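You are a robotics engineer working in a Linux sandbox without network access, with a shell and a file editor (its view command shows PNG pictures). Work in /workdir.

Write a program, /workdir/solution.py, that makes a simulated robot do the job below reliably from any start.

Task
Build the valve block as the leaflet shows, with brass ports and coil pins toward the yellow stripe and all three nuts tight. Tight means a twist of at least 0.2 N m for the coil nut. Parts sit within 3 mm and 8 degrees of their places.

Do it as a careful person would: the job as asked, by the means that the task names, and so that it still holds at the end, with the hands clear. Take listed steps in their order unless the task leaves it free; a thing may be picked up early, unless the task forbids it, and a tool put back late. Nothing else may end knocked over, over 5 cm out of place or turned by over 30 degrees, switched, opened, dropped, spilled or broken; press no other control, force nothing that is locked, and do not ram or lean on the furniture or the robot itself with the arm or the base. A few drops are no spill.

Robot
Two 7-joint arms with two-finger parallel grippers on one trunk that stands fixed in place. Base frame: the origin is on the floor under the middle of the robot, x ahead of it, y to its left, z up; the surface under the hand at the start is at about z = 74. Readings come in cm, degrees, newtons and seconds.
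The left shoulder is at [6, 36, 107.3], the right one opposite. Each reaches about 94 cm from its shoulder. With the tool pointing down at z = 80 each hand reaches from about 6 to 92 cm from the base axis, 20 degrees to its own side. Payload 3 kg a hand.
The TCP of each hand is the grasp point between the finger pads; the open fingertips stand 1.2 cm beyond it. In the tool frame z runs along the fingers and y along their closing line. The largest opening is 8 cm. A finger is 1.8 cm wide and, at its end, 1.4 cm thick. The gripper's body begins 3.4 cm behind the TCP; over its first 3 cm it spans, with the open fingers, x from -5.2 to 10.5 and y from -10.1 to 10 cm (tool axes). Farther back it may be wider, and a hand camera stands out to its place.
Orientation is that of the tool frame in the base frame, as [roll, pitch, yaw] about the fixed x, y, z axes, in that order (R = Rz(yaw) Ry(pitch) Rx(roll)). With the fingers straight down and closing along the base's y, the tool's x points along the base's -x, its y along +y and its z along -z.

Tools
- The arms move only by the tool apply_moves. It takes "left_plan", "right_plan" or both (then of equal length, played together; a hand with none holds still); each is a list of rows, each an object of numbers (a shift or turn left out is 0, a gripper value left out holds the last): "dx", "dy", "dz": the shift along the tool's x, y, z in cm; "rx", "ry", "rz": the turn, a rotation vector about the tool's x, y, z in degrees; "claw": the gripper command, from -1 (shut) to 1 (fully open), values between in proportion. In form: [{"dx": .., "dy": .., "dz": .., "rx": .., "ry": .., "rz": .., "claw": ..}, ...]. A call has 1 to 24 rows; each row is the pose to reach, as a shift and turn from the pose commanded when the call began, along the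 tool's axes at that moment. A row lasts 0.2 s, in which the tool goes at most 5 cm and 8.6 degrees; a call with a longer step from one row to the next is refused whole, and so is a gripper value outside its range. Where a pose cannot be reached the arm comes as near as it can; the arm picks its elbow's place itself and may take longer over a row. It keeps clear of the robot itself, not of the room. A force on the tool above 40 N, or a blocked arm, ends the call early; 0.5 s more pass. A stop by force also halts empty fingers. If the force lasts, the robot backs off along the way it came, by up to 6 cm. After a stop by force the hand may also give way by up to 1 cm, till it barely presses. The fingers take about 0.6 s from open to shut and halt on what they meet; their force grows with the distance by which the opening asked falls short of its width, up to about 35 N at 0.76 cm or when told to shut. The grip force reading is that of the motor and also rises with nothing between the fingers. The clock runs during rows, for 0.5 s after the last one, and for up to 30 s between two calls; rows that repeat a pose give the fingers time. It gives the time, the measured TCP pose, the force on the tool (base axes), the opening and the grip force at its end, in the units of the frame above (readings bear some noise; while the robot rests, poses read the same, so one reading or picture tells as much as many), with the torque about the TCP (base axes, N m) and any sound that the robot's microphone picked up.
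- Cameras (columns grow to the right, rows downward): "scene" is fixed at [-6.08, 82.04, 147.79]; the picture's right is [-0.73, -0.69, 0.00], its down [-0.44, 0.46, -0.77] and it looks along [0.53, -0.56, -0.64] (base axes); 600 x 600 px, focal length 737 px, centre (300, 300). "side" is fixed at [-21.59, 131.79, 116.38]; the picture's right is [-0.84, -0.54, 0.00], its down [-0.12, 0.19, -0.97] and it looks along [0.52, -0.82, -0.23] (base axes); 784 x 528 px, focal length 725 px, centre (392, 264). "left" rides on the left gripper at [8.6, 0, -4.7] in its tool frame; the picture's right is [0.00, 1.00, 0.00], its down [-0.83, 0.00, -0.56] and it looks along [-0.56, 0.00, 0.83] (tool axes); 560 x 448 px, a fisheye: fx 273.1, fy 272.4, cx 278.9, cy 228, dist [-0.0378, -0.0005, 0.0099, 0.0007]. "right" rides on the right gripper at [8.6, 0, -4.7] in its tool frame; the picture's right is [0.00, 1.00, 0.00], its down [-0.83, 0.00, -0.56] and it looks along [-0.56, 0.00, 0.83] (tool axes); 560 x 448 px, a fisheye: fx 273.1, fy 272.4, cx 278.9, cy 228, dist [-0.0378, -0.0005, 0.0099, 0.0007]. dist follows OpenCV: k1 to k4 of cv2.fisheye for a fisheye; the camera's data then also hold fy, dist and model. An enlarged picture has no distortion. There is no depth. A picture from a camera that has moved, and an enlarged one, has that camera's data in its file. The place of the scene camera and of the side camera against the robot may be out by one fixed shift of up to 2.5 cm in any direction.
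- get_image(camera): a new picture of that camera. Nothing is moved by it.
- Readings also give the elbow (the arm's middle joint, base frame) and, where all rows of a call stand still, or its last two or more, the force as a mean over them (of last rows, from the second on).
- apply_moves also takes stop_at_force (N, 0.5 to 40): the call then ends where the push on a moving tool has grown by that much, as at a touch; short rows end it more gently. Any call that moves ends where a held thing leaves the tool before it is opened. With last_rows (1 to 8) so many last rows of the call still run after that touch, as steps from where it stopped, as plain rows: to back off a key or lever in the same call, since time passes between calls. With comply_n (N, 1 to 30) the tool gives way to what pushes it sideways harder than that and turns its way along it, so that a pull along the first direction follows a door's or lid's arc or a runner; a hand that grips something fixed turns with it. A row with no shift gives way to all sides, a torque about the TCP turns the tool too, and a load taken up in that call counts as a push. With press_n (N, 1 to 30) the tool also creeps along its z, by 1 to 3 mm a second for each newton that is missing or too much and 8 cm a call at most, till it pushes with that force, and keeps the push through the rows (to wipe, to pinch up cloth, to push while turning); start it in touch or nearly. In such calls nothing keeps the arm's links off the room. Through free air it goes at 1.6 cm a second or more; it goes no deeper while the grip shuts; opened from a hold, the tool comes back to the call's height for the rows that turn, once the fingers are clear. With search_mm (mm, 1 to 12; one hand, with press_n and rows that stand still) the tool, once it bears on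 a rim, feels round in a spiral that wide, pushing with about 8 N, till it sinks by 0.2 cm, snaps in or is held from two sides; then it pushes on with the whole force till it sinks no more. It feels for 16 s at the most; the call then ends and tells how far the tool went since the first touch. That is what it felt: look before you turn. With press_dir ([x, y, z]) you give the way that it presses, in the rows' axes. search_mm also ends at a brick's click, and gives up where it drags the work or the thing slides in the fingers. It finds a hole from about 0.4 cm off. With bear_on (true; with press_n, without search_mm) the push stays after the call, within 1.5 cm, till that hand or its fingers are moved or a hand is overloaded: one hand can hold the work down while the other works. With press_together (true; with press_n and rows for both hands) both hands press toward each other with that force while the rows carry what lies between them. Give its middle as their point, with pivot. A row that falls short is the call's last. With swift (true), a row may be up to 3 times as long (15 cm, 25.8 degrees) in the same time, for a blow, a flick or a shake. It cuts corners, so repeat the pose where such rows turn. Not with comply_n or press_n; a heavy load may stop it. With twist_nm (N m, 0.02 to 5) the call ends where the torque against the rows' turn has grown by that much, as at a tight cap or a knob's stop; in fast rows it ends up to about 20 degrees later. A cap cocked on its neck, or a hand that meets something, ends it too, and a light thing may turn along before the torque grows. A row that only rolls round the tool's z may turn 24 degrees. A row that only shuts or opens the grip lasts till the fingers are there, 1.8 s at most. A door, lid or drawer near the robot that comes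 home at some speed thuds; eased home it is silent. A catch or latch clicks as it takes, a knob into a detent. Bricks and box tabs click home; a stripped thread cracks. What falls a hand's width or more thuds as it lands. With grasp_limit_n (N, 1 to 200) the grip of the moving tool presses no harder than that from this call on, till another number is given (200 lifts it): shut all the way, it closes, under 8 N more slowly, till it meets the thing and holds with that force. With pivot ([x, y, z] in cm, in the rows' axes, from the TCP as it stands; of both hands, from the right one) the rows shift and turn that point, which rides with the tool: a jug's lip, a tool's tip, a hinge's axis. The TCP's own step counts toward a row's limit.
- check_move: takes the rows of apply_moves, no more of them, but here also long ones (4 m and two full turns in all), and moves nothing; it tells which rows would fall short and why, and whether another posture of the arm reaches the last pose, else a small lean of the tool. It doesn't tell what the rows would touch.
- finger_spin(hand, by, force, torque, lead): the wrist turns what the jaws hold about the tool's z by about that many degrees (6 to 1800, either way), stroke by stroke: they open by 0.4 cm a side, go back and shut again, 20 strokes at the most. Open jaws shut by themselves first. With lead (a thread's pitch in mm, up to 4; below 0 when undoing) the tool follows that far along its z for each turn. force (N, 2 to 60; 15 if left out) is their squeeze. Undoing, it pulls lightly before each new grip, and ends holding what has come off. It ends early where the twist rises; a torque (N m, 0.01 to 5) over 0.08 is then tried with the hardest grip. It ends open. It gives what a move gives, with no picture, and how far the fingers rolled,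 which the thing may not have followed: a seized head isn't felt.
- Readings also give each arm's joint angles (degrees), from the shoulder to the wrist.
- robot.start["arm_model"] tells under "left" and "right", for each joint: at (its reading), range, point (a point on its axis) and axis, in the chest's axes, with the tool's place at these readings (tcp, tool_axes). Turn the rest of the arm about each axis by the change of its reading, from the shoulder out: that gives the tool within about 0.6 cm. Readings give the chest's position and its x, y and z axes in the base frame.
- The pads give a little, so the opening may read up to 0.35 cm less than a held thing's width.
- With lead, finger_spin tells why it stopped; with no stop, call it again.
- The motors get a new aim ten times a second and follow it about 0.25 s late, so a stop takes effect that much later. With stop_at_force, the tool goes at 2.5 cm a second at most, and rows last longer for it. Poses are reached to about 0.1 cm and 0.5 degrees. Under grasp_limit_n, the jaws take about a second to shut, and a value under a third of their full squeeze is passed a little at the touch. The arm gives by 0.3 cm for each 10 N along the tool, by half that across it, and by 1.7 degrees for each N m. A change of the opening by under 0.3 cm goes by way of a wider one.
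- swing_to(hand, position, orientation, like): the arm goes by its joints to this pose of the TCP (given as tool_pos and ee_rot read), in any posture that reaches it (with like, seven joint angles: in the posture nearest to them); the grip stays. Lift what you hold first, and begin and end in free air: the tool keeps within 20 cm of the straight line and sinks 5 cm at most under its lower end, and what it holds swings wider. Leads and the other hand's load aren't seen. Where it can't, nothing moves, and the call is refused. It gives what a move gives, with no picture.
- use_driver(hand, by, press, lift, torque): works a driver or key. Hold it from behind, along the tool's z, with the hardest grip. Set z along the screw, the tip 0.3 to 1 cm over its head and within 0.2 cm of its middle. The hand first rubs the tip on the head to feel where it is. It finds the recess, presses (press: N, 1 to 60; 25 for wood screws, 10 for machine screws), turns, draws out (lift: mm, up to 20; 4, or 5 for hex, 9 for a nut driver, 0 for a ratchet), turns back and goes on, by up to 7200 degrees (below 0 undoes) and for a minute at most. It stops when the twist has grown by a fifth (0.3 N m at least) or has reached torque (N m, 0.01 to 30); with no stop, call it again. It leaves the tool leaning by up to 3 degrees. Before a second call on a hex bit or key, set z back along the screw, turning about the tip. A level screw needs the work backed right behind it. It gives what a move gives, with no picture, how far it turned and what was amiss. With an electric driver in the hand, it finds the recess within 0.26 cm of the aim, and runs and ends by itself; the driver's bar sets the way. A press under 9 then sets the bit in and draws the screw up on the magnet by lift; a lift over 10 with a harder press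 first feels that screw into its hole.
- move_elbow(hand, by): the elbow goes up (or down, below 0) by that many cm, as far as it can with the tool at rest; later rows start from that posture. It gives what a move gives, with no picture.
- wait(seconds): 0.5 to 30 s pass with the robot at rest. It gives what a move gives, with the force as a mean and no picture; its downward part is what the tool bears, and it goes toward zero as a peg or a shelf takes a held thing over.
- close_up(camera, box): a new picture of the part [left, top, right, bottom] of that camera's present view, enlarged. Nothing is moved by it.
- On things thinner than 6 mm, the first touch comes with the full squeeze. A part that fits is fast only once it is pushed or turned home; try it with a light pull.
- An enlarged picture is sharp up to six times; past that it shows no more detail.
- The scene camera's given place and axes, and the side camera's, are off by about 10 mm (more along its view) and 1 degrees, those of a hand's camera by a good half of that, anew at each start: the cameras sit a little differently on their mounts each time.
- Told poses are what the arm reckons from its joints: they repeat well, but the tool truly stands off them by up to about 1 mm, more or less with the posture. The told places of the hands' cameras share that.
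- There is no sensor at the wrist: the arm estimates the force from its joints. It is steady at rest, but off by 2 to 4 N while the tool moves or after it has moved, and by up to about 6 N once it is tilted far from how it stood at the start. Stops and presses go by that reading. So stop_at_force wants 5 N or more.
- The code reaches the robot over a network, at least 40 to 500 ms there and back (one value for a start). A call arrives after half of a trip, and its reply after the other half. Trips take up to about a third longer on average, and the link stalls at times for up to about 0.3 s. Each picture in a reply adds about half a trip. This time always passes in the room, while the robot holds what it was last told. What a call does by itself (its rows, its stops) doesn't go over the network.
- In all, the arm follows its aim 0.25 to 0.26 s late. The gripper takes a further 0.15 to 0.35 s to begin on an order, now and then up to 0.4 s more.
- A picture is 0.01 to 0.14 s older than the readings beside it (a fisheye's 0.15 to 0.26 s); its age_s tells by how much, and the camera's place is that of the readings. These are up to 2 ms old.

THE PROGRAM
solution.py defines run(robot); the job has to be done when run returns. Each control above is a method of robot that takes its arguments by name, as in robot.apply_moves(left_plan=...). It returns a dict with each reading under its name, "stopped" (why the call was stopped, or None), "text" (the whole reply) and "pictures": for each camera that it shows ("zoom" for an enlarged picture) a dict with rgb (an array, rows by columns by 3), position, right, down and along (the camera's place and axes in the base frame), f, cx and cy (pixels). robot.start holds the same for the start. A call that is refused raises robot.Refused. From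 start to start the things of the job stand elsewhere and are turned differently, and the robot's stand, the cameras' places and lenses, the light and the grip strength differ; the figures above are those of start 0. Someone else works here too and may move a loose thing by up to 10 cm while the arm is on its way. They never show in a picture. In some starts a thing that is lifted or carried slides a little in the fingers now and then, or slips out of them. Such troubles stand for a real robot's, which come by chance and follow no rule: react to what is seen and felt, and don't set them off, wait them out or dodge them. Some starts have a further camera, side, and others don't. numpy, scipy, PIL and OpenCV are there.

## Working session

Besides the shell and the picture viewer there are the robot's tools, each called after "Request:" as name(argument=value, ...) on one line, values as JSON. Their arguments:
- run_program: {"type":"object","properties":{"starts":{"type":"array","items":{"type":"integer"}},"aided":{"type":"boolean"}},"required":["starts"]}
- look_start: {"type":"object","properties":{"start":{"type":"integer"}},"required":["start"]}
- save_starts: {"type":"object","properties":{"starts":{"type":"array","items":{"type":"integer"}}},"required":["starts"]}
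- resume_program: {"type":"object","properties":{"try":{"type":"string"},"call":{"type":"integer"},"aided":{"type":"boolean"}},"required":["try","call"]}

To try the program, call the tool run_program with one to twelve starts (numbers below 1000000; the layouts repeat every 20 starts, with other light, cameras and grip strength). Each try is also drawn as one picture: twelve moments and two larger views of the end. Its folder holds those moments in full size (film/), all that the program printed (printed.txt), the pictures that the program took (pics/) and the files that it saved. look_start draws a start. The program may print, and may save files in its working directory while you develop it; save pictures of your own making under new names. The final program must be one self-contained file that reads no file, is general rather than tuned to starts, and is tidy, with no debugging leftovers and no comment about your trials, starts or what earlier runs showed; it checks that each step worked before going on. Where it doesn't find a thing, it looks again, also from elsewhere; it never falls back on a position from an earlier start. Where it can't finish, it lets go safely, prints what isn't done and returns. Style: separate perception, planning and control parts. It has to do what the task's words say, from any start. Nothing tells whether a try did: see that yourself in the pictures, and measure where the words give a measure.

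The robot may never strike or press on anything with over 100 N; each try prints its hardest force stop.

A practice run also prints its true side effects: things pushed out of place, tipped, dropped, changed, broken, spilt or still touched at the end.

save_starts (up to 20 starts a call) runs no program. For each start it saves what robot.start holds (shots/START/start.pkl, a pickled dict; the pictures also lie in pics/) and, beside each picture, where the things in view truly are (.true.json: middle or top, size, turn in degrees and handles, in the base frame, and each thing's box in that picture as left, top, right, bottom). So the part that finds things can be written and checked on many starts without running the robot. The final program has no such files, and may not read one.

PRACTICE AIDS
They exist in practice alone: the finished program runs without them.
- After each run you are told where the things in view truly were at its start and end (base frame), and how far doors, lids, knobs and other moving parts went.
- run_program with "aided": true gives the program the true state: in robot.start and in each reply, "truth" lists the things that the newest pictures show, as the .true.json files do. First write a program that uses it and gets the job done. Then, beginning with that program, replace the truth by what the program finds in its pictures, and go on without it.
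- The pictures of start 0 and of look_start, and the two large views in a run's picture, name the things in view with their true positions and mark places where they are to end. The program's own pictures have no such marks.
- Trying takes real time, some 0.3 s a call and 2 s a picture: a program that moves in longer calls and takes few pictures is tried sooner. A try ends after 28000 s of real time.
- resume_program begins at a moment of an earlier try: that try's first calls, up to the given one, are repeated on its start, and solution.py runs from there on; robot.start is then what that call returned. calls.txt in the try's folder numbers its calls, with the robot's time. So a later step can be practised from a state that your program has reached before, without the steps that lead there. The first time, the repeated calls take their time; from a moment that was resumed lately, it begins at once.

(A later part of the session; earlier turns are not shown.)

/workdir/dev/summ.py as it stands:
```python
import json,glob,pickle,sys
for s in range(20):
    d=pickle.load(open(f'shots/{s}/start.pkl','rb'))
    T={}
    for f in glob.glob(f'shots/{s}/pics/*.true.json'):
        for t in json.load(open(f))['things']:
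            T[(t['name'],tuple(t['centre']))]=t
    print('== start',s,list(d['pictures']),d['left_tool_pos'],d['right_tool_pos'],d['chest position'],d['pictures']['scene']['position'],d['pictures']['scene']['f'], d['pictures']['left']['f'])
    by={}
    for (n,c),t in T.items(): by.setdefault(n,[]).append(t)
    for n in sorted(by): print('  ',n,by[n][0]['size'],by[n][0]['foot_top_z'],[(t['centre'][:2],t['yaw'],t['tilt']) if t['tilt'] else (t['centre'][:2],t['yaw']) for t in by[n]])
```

View /workdir/view/a.png

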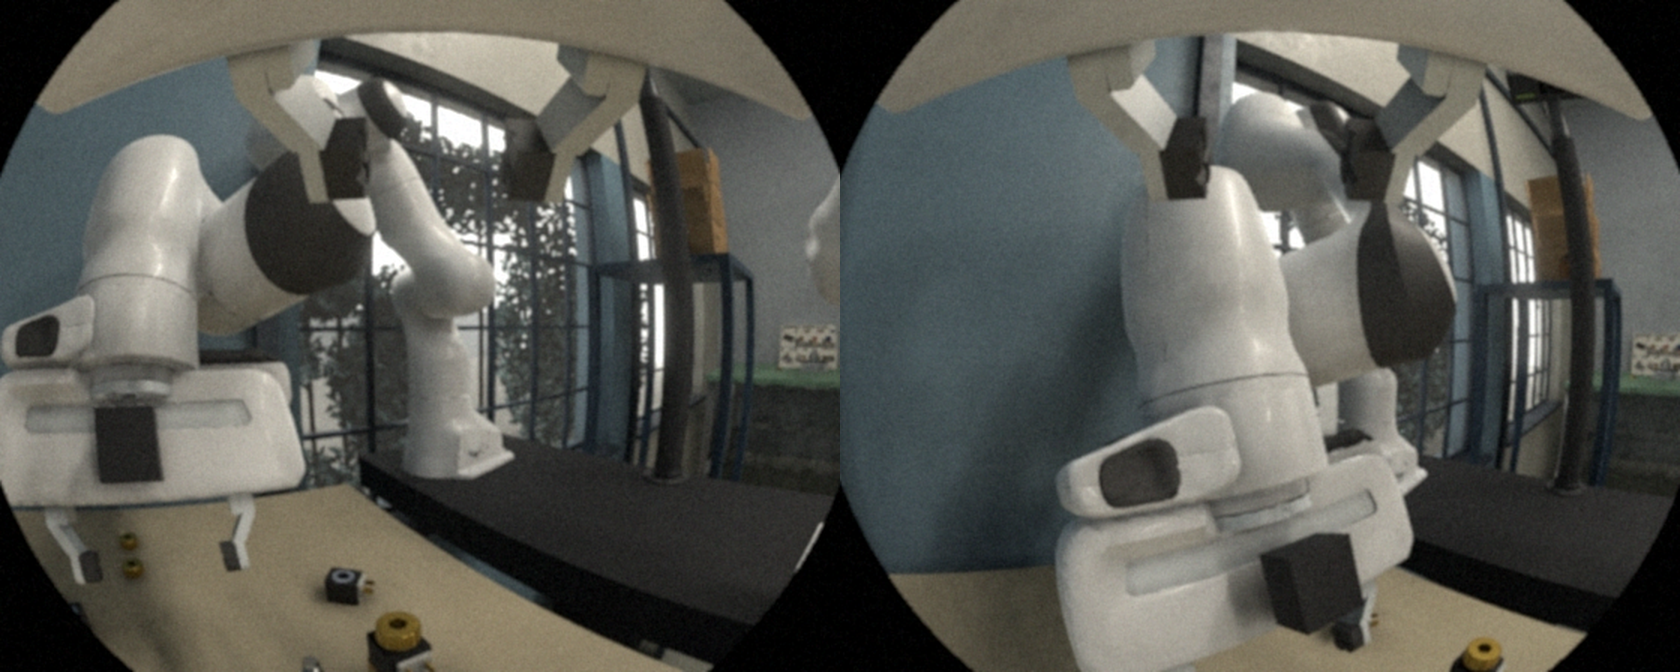

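```bash
cd /workdir; python3 dev/summ.py | head -150; cat dev/mont.py; ls shots/0 shots/0/pics
```

```text
== start 0 ['scene', 'right', 'left', 'side'] [61.23, 25.85, 108.88] [54.65, -17.54, 103.85] [-0.0, 0.01, 107.29] [ -6.08  82.04 147.79] 736.8 273.1
   coil nut [2.6, 2.6, 1.5] [74.0, 75.5] [([50.7, -11.9], -179.0), ([60.3, -25.1], -169.0), ([59.5, -18.7], -62.0)]
   leaflet [42.0, 19.3, 26.5] [74.0, 100.5] [([75.5, 18.6], -86.0)]
   seal plate [2.8, 6.0, 0.4] [75.4, 75.8] [([45.9, 47.8], -105.0), ([44.3, 41.8], -105.0), ([42.7, 35.8], -105.0)]
   seal rest [17.0, 4.0, 1.4] [74.0, 75.4] [([44.3, 41.8], -105.0)]
   solenoid coil [2.8, 4.4, 2.8] [74.0, 76.8] [([55.1, 21.7], -62.0), ([65.1, -7.8], -173.0), ([37.9, -7.9], -131.0)]
   valve body [2.8, 6.8, 2.4] [74.0, 76.4] [([54.1, 37.5], 178.0), ([43.5, 62.4], 20.0), ([33.9, 23.6], 142.0)]
   valve manifold [19.8, 6.4, 9.0] [74.0, 83.0] [([46.7, 7.9], -176.0)]
== start 1 ['scene', 'right', 'left', 'side'] [48.24, 24.59, 107.37] [46.27, -23.17, 108.81] [0.0, -0.02, 107.3] [  2.75  81.83 154.26] 653.0 273.1
   coil nut [2.6, 2.6, 1.5] [74.0, 75.5] [([59.7, 12.0], 73.0), ([44.0, 6.4], -151.0), ([38.7, 5.1], 12.0)]
   leaflet [42.0, 19.3, 26.5] [74.0, 100.5] [([78.7, 22.4], -90.0)]
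   seal plate [2.8, 6.0, 0.4] [75.4, 75.8] [([48.3, 45.2], -111.0), ([46.0, 39.4], -111.0), ([43.8, 33.6], -111.0)]
   seal rest [17.0, 4.0, 1.4] [74.0, 75.4] [([46.0, 39.4], -111.0)]
   solenoid coil [2.8, 4.4, 2.8] [74.0, 76.8] [([38.2, -15.1], 124.0), ([28.3, -5.5], 178.0), ([63.9, -26.1], -126.0)]
   valve body [2.8, 6.8, 2.4] [74.0, 76.4] [([55.5, 37.2], -174.0), ([51.8, 55.2], 27.0), ([58.7, 19.6], 82.0)]
   valve manifold [19.8, 6.4, 9.0] [74.0, 83.0] [([42.2, 18.6], -39.0)]
== start 2 ['scene', 'right', 'left', 'side'] [58.52, 34.41, 106.41] [62.91, -23.58, 100.87] [-0.0, -0.01, 107.29] [ 14.48  97.96 182.91] 824.2 273.1
   coil nut [2.6, 2.6, 1.5] [74.0, 75.5] [([51.6, 1.9], 68.0), ([39.7, -5.3], -178.0), ([43.7, 0.1], 137.0)]
   leaflet [42.0, 19.3, 26.5] [74.0, 100.5] [([86.7, 26.9], -91.0)]
   seal plate [2.8, 6.0, 0.4] [75.4, 75.8] [([51.0, 47.7], -112.0), ([48.7, 41.9], -112.0), ([46.3, 36.2], -112.0)]
   seal rest [17.0, 4.0, 1.4] [74.0, 75.4] [([48.7, 41.9], -112.0)]
   solenoid coil [2.8, 4.4, 2.8] [74.0, 76.8] [([83.4, -1.6], 177.0), ([74.3, -1.5], 82.0), ([47.1, -25.0], -43.0)]
   valve body [2.8, 6.8, 2.4] [74.0, 76.4] [([47.6, 58.4], 103.0), ([39.2, 39.6], 174.0), ([62.8, 36.4], 106.0)]
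   valve manifold [19.8, 6.4, 9.0] [74.0, 83.0] [([60.4, 23.8], 12.0)]
== start 3 ['scene', 'right', 'left', 'side'] [46.78, 27.2, 104.09] [62.14, -24.05, 100.33] [-0.0, 0.0, 107.31] [  9.01  89.75 148.16] 624.0 273.1
   coil nut [2.6, 2.6, 1.5] [74.0, 75.5] [([56.3, -19.0], -116.0), ([72.8, -25.7], 19.0), ([46.4, -11.8], -127.0)]
   leaflet [42.0, 19.3, 26.5] [74.0, 100.5] [([83.8, 23.3], -91.0)]
   seal plate [2.8, 6.0, 0.4] [75.4, 75.8] [([46.8, 43.3], -84.0), ([47.5, 37.2], -84.0), ([48.2, 31.0], -84.0)]
   seal rest [17.0, 4.0, 1.4] [74.0, 75.4] [([47.5, 37.2], -84.0)]
   solenoid coil [2.8, 4.4, 2.8] [74.0, 76.8] [([40.3, -25.2], 75.0), ([64.4, 8.6], 144.0), ([54.7, 13.3], 13.0)]
   valve body [2.8, 6.8, 2.4] [74.0, 76.4] [([63.4, 47.6], 132.0), ([41.8, 59.0], 15.0), ([42.6, 12.5], 68.0)]
   valve manifold [19.8, 6.4, 9.0] [74.0, 83.0] [([58.0, 22.2], -171.0)]
== start 4 ['scene', 'right', 'left', 'side'] [62.76, 17.43, 107.82] [44.39, -25.84, 102.75] [-0.01, -0.01, 107.31] [ 16.58  73.28 148.28] 637.8 273.1
   coil nut [2.6, 2.6, 1.5] [74.0, 75.5] [([29.8, -16.7], -67.0), ([34.0, -24.9], 27.0), ([35.2, 9.3], 85.0)]
   leaflet [42.0, 19.3, 26.5] [74.0, 100.5] [([80.2, 11.3], -98.0)]
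   seal plate [2.8, 6.0, 0.4] [75.4, 75.8] [([38.9, 43.1], -90.0), ([38.8, 36.9], -90.0), ([38.8, 30.7], -90.0)]
   solenoid coil [2.8, 4.4, 2.8] [74.0, 76.8] [([46.6, -16.1], -170.0), ([40.9, -20.5], -171.0), ([41.3, -10.8], -3.0)]
   valve body [2.8, 6.8, 2.4] [74.0, 76.4] [([32.1, 20.9], 26.0), ([49.2, 35.5], 92.0), ([58.0, 50.3], -13.0)]
   valve manifold [19.8, 6.4, 9.0] [74.0, 83.0] [([47.8, 7.8], 70.0)]
== start 5 ['scene', 'right', 'left', 'side'] [60.69, 25.99, 107.65] [61.26, -28.37, 100.26] [0.01, -0.0, 107.29] [ 11.02  61.06 146.65] 714.9 273.1
   coil nut [2.6, 2.6, 1.5] [74.0, 75.5] [([65.1, -26.9], 89.0), ([70.6, 7.0], 122.0), ([39.4, 5.0], 137.0)]
   leaflet [42.0, 19.3, 26.5] [74.0, 100.5] [([88.6, 18.0], -86.0)]
   seal plate [2.8, 6.0, 0.4] [75.4, 75.8] [([53.5, 44.6], -99.0), ([52.6, 38.5], -99.0), ([51.6, 32.4], -99.0)]
   seal rest [17.0, 4.0, 1.4] [74.0, 75.4] [([52.6, 38.5], -99.0)]
   solenoid coil [2.8, 4.4, 2.8] [74.0, 76.8] [([71.3, 1.1], 86.0), ([52.1, -9.7], -71.0), ([48.3, -23.1], -5.0)]
   valve body [2.8, 6.8, 2.4] [74.0, 76.4] [([69.2, 14.1], -51.0), ([43.2, 27.3], -46.0), ([64.1, 30.4], 98.0)]
   valve manifold [19.8, 6.4, 9.0] [74.0, 83.0] [([54.5, 8.5], -46.0)]
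== start 6 ['scene', 'right', 'left', 'side'] [51.34, 32.01, 106.03] [62.31, -22.52, 106.52] [-0.01, 0.01, 107.29] [ 85.94  51.69 157.38] 695.4 273.1
   coil nut [2.6, 2.6, 1.5] [74.0, 75.5] [([42.3, -4.0], -73.0), ([44.6, 14.4], 164.0), ([40.6, 8.3], -163.0)]
   leaflet [42.0, 19.3, 26.5] [74.0, 100.5] [([81.7, 11.6], -81.0)]
   seal plate [2.8, 6.0, 0.4] [75.4, 75.8] [([48.4, 44.2], -112.0), ([46.1, 38.5], -112.0), ([43.8, 32.7], -112.0)]
   seal rest [17.0, 4.0, 1.4] [74.0, 75.4] [([46.1, 38.5], -112.0)]
   solenoid coil [2.8, 4.4, 2.8] [74.0, 76.8] [([60.1, 17.6], 96.0), ([44.8, -18.4], -111.0), ([55.8, -5.0], -113.0)]
   valve body [2.8, 6.8, 2.4] [74.0, 76.4] [([52.5, 24.8], 125.0), ([62.4, 31.1], 58.0), ([38.1, 23.3], 120.0)]
   valve manifold [19.8, 6.4, 9.0] [74.0, 83.0] [([53.0, 9.4], -90.0)]
== start 7 ['scene', 'right', 'left', 'side'] [66.68, 20.95, 105.6] [48.69, -28.38, 105.04] [0.01, -0.0, 107.28] [ 11.62  61.01 148.42] 762.5 273.1
   coil nut [2.6, 2.6, 1.5] [74.0, 75.5] [([56.9, 12.7], -94.0), ([35.5, -21.1], -80.0), ([79.3, -9.9], 129.0)]
   leaflet [42.0, 19.3, 26.5] [74.0, 100.5] [([84.5, 20.6], -84.0)]
   seal plate [2.8, 6.0, 0.4] [75.4, 75.8] [([44.6, 45.1], -101.0), ([43.4, 39.0], -101.0), ([42.3, 32.9], -101.0)]
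   seal rest [17.0, 4.0, 1.4] [74.0, 75.4] [([43.4, 39.0], -101.0)]
   solenoid coil [2.8, 4.4, 2.8] [74.0, 76.8] [([59.2, 0.2], 97.0), ([48.9, -13.7], 123.0), ([39.6, -13.5], 94.0)]
   valve body [2.8, 6.8, 2.4] [74.0, 76.4] [([49.3, 21.2], -87.0), ([67.3, 8.8], 10.0), ([53.8, 32.0], -43.0)]
   valve manifold [19.8, 6.4, 9.0] [74.0, 83.0] [([41.2, 9.8], -16.0)]
== start 8 ['scene', 'right', 'left', 'side'] [68.14, 14.91, 102.28] [48.4, -21.85, 105.37] [0.0, 0.01, 107.3] [ 33.31  81.7  132.85] 618.6 273.1
   coil nut [2.6, 2.6, 1.5] [74.0, 75.5] [([56.5, 21.0], 57.0), ([39.0, 9.8], 35.0), ([51.5, -14.3], -114.0)]
   leaflet [42.0, 19.3, 26.5] [74.0, 100.5] [([90.4, 16.2], -97.0)]
   seal plate [2.8, 6.0, 0.4] [75.4, 75.8] [([46.6, 46.0], -122.0), ([43.4, 40.8], -122.0), ([40.1, 35.5], -122.0)]
   solenoid coil [2.8, 4.4, 2.8] [74.0, 76.8] [([57.7, -10.7], -26.0), ([63.8, -24.9], -80.0), ([68.0, -1.9], 155.0)]
   valve body [2.8, 6.8, 2.4] [74.0, 76.4] [([65.7, 39.9], 101.0), ([59.9, 32.4], 81.0), ([59.6, 48.1], 98.0)]
   valve manifold [19.8, 6.4, 9.0] [74.0, 83.0] [([59.4, 8.6], 161.0)]
== start 9 ['scene', 'right', 'left', 'side'] [59.3, -2.16, 101.29] [48.2, -43.36, 101.19] [-0.01, -0.01, 107.31] [ 39.    47.17 157.05] 563.3 273.1
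   coil nut [2.6, 2.6, 1.5] [74.0, 75.5] [([37.3, -21.4], 131.0), ([57.9, -25.7], 107.0), ([41.7, -35.8], 104.0)]
   leaflet [42.0, 19.3, 26.5] [74.0, 100.5] [([78.8, -7.7], -84.0)]
   seal plate [2.8, 6.0, 0.4] [75.4, 75.8] [([31.5, 28.1], -95.0), ([30.9, 21.9], -95.0), ([30.4, 15.8], -95.0)]
   solenoid coil [2.8, 4.4, 2.8] [74.0, 76.8] [([34.8, -10.5], 21.0), ([38.2, -30.5], -67.0), ([61.9, -35.7], 47.0)]
   valve body [2.8, 6.8, 2.4] [74.0, 76.4] [([58.7, 15.4], 22.0), ([49.0, 9.6], -27.0), ([45.9, 23.8], 81.0)]
   valve manifold [19.8, 6.4, 9.0] [74.0, 83.0] [([49.0, -6.6], -99.0)]
== start 10 ['scene', 'right', 'left', 'side'] [65.49, 13.28, 102.33] [48.2, -33.07, 105.31] [-0.02, 0.02, 107.29] [ 19.48  70.02 143.99] 679.7 273.1
   coil nut [2.6, 2.6, 1.5] [74.0, 75.5] [([38.6, -17.6], 95.0), ([56.8, 12.9], 90.0), ([34.9, -24.1], 129.0)]
   leaflet [42.0, 19.3, 26.5] [74.0, 100.5] [([77.8, 13.0], -83.0)]
   seal plate [2.8, 6.0, 0.4] [75.4, 75.8] [([42.3, 36.4], -102.0), ([41.0, 30.3], -102.0), ([39.7, 24.3], -102.0)]
   seal rest [17.0, 4.0, 1.4] [74.0, 75.4] [([41.0, 30.3], -102.0)]
   solenoid coil [2.8, 4.4, 2.8] [74.0, 76.8] [([50.4, 22.9], 116.0), ([64.8, -24.2], 84.0), ([37.7, -41.4], 111.0)]
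   valve body [2.8, 6.8, 2.4] [74.0, 76.4] [([45.5, 15.1], 80.0), ([51.8, 33.7], -66.0), ([31.8, 16.6], 58.0)]
   valve manifold [19.8, 6.4, 9.0] [74.0, 83.0] [([39.8, -4.6], -134.0)]
== start 11 ['scene', 'right', 'left', 'side'] [61.87, 26.08, 102.5] [65.57, -21.72, 100.04] [-0.01, 0.02, 107.3] [  3.47  78.51 143.59] 761.3 273.1
   coil nut [2.6, 2.6, 1.5] [74.0, 75.5] [([38.7, 5.4], -58.0), ([39.7, -18.9], 165.0), ([63.3, -17.5], -73.0)]
   leaflet [42.0, 19.3, 26.5] [74.0, 100.5] [([78.2, 23.1], -80.0)]
   seal plate [2.8, 6.0, 0.4] [75.4, 75.8] [([44.8, 41.9], -91.0), ([44.7, 35.7], -91.0), ([44.6, 29.5], -91.0)]
   seal rest [17.0, 4.0, 1.4] [74.0, 75.4] [([44.7, 35.7], -91.0)]
   solenoid coil [2.8, 4.4, 2.8] [74.0, 76.8] [([30.2, 8.1], 136.0), ([57.2, 8.3], -50.0), ([38.1, -6.0], -122.0)]
   valve body [2.8, 6.8, 2.4] [74.0, 76.4] [([51.9, 32.3], -16.0), ([45.6, 51.1], 93.0), ([59.9, 38.0], -22.0)]
   valve manifold [19.8, 6.4, 9.0] [74.0, 83.0] [([47.8, 1.1], -96.0)]
== start 12 ['scene', 'right', 'left', 'side'] [62.39, 3.52, 101.84] [34.01, -34.63, 107.7] [0.01, -0.0, 107.3] [ 11.63  67.43 133.01] 645.4 273.1
   coil nut [2.6, 2.6, 1.5] [74.0, 75.5] [([36.8, -7.6], 57.0), ([47.1, -15.9], -110.0), ([34.3, -37.3], -120.0)]
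   leaflet [42.0, 19.3, 26.5] [74.0, 100.5] [([83.0, 5.9], -81.0)]
   seal plate [2.8, 6.0, 0.4] [75.4, 75.8] [([47.0, 37.1], -56.0), ([50.4, 31.9], -56.0), ([53.9, 26.8], -56.0)]
   seal rest [17.0, 4.0, 1.4] [74.0, 75.4] [([50.4, 31.9], -56.0)]
   solenoid coil [2.8, 4.4, 2.8] [74.0, 76.8] [([44.6, -29.9], 82.0), ([63.1, -16.6], 170.0), ([56.7, -11.1], 171.0)]
   valve body [2.8, 6.8, 2.4] [74.0, 76.4] [([40.3, 19.2], 90.0), ([51.1, 15.6], 165.0), ([33.5, 35.2], 121.0)]
   valve manifold [19.8, 6.4, 9.0] [74.0, 83.0] [([53.7, 0.3], 26.0)]
== start 13 ['scene', 'right', 'left', 'side'] [61.74, 22.96, 99.47] [59.9, -25.33, 106.25] [0.0, 0.01, 107.3] [ 89.78  72.46 147.83] 672.3 273.1
   coil nut [2.6, 2.6, 1.5] [74.0, 75.5] [([68.5, 33.0], -145.0), ([78.8, -15.2], 18.0), ([71.3, -1.8], 171.0)]
   leaflet [42.0, 19.3, 26.5] [74.0, 100.5] [([99.3, 14.5], -81.0)]
   seal plate [2.8, 6.0, 0.4] [75.4, 75.8] [([53.5, 47.8], -85.0), ([54.1, 41.6], -85.0), ([54.6, 35.4], -85.0)]
   seal rest [17.0, 4.0, 1.4] [74.0, 75.4] [([54.1, 41.6], -85.0)]
   solenoid coil [2.8, 4.4, 2.8] [74.0, 76.8] [([77.8, 2.5], -111.0), ([56.2, -21.6], -16.0), ([50.1, 6.5], -2.0)]
   valve body [2.8, 6.8, 2.4] [74.0, 76.4] [([69.2, 24.5], -59.0), ([77.8, 35.8], -108.0), ([79.3, 13.0], 85.0)]
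   valve manifold [19.8, 6.4, 9.0] [74.0, 83.0] [([62.0, 8.5], 93.0)]
== start 14 ['scene', 'right', 'left', 'side'] [62.47, 19.85, 107.82] [49.54, -24.09, 102.1] [0.01, 0.02, 107.29] [ 19.01  73.73 148.43] 597.5 273.1
   coil nut [2.6, 2.6, 1.5] [74.0, 75.5] [([42.4, 5.8], 35.0), ([47.0, -28.2], 45.0), ([45.9, -19.1], 22.0)]
   leaflet [42.0, 19.3, 26.5] [74.0, 100.5] [([88.7, 4.7], -90.0)]
   seal plate [2.8, 6.0, 0.4] [75.4, 75.8] [([43.7, 44.4], -108.0), ([41.7, 38.5], -108.0), ([39.8, 32.6], -108.0)]
   seal rest [17.0, 4.0, 1.4] [74.0, 75.4] [([41.7, 38.5], -108.0)]
   solenoid coil [2.8, 4.4, 2.8] [74.0, 76.8] [([63.2, -31.4], -24.0), ([72.9, 2.6], 21.0), ([58.8, 3.5], 23.0)]
   valve body [2.8, 6.8, 2.4] [74.0, 76.4] [([56.2, 55.5], 79.0), ([62.2, 39.8], -20.0), ([40.1, 22.2], -155.0)]
   valve manifold [19.8, 6.4, 9.0] [74.0, 83.0] [([55.3, 20.2], 166.0)]
== start 15 ['scene', 'right', 'left', 'side'] [56.63, 21.95, 106.35] [56.59, -31.15, 101.85] [-0.0, 0.01, 107.29] [  0.66  75.6  148.94] 570.9 273.1
   coil nut [2.6, 2.6, 1.5] [74.0, 75.5] [([37.0, -13.3], 53.0), ([35.2, 13.4], -170.0), ([60.6, -3.3], 89.0)]
   leaflet [42.0, 19.3, 26.5] [74.0, 100.5] [([76.3, 14.1], -85.0)]
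   seal plate [2.8, 6.0, 0.4] [75.4, 75.8] [([37.7, 43.7], -100.0), ([36.6, 37.6], -100.0), ([35.5, 31.5], -100.0)]
   seal rest [17.0, 4.0, 1.4] [74.0, 75.4] [([36.6, 37.6], -100.0)]
   solenoid coil [2.8, 4.4, 2.8] [74.0, 76.8] [([61.6, -24.3], -171.0), ([36.6, -5.4], 73.0), ([57.7, -14.6], -48.0)]
   valve body [2.8, 6.8, 2.4] [74.0, 76.4] [([31.2, 56.9], -28.0), ([52.2, 52.7], 60.0), ([54.6, 42.2], 88.0)]
   valve manifold [19.8, 6.4, 9.0] [74.0, 83.0] [([50.1, 12.7], 147.0)]
== start 16 ['scene', 'right', 'left', 'side'] [60.08, 27.79, 108.83] [54.74, -27.53, 103.84] [0.01, 0.02, 107.29] [ 27.15  84.61 146.26] 618.0 273.1
   coil nut [2.6, 2.6, 1.5] [74.0, 75.5] [([69.5, -11.8], -34.0), ([70.8, -2.6], -64.0), ([70.7, -23.8], -135.0)]
   leaflet [42.0, 19.3, 26.5] [74.0, 100.5] [([90.4, 18.0], -93.0)]
   seal plate [2.8, 6.0, 0.4] [75.4, 75.8] [([48.0, 35.9], -109.0), ([46.0, 30.0], -109.0), ([43.9, 24.2], -109.0)]
   seal rest [17.0, 4.0, 1.4] [74.0, 75.4] [([46.0, 30.0], -109.0)]
   solenoid coil [2.8, 4.4, 2.8] [74.0, 76.8] [([44.5, -8.5], -29.0), ([60.4, 7.1], -141.0), ([57.6, -6.9], -155.0)]
   valve body [2.8, 6.8, 2.4] [74.0, 76.4] [([39.3, 49.1], -169.0), ([71.3, 31.4], -19.0), ([64.2, 54.7], 135.0)]
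   valve manifold [19.8, 6.4, 9.0] [74.0, 83.0] [([45.6, 9.4], -57.0)]
== start 17 ['scene', 'right', 'left', 'side'] [61.82, 29.13, 104.63] [55.51, -16.97, 105.46] [0.01, 0.01, 107.3] [ 10.27  73.6  140.3 ] 529.5 273.1
   coil nut [2.6, 2.6, 1.5] [74.0, 75.5] [([50.6, 24.7], -86.0), ([43.5, 14.4], 140.0), ([58.2, -5.4], 81.0)]
   leaflet [42.0, 19.3, 26.5] [74.0, 100.5] [([89.8, 15.8], -84.0)]
   seal plate [2.8, 6.0, 0.4] [75.4, 75.8] [([49.0, 49.0], -86.0), ([49.4, 42.8], -86.0), ([49.9, 36.6], -86.0)]
   seal rest [17.0, 4.0, 1.4] [74.0, 75.4] [([49.4, 42.8], -86.0)]
   solenoid coil [2.8, 4.4, 2.8] [74.0, 76.8] [([46.7, -6.9], -19.0), ([49.8, -15.3], 5.0), ([50.4, 14.9], 162.0)]
   valve body [2.8, 6.8, 2.4] [74.0, 76.4] [([82.1, 45.5], -158.0), ([67.6, 24.3], 13.0), ([71.1, 7.3], -33.0)]
   valve manifold [19.8, 6.4, 9.0] [74.0, 83.0] [([59.2, 16.1], -91.0)]
== start 18 ['scene', 'right', 'left', 'side'] [47.92, 7.68, 101.5] [54.8, -36.77, 100.55] [0.01, 0.01, 107.29] [  2.5   90.38 167.81] 824.2 273.1
   coil nut [2.6, 2.6, 1.5] [74.0, 75.5] [([36.6, -18.6], 164.0), ([30.0, 0.3], -164.0), ([32.0, -12.3], -47.0)]
   leaflet [42.0, 19.3, 26.5] [74.0, 100.5] [([76.1, 14.7], -95.0)]
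   seal plate [2.8, 6.0, 0.4] [75.4, 75.8] [([34.6, 41.2], -68.0), ([36.9, 35.4], -68.0), ([39.3, 29.7], -68.0)]
   seal rest [17.0, 4.0, 1.4] [74.0, 75.4] [([36.9, 35.4], -68.0)]
   solenoid coil [2.8, 4.4, 2.8] [74.0, 76.8] [([47.4, -5.6], 119.0), ([49.3, -22.3], -64.0), ([59.6, -23.9], 178.0)]
   valve body [2.8, 6.8, 2.4] [74.0, 76.4] [([29.5, 16.0], -25.0), ([49.5, 28.2], 141.0), ([54.6, 42.8], 172.0)]
   valve manifold [19.8, 6.4, 9.0] [74.0, 83.0] [([51.2, 4.3], 16.0)]
== start 19 ['scene', 'right', 'left', 'side'] [61.72, 32.64, 99.57] [59.16, -32.22, 99.49] [-0.02, -0.0, 107.32] [ 27.06  71.26 154.29] 678.4 273.1
import sys
from PIL import Image
def mont(out,files,cols=3,rot=False,scale=1):
    ims=[Image.open(f).convert('RGB') if isinstance(f,str) else (f if isinstance(f,Image.Image) else Image.fromarray(f)) for f in files]
    if rot: ims=[i.rotate(180) for i in ims]
    if scale!=1: ims=[i.resize((int(i.width*scale),int(i.height*scale)),Image.LANCZOS) for i in ims]
    w=max(i.width for i in ims);h=max(i.height for i in ims); cols=min(cols,len(ims))
    W=Image.new('RGB',(w*cols,h*((len(ims)+cols-1)//cols)))
    for k,i in enumerate(ims): W.paste(i,(k%cols*w,k//cols*h))
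    W.save(out)
if __name__=='__main__':
    a=sys.argv[1:]; rot='-r' in a; a=[x for x in a if x!='-r']
    sc=[float(x[2:]) for x in a if x.startswith('-s')]; a=[x for x in a if not x.startswith('-s')]
    mont(a[0],a[2:],int(a[1]),rot,sc[0] if sc else 1)
shots/0:
pics
start.pkl

shots/0/pics:
000_left.json
000_left.png
000_left.true.json
000_right.json
000_right.png
000_right.true.json
000_scene.json
000_scene.png
000_scene.true.json
000_side.json
000_side.png
000_side.true.json
```

```bash
cd /workdir; python3 dev/mont.py -s0.66 view/a.png 5 $(for i in $(seq 0 19); do echo shots/$i/pics/*scene.png; done)
```

```text
(no output)
```

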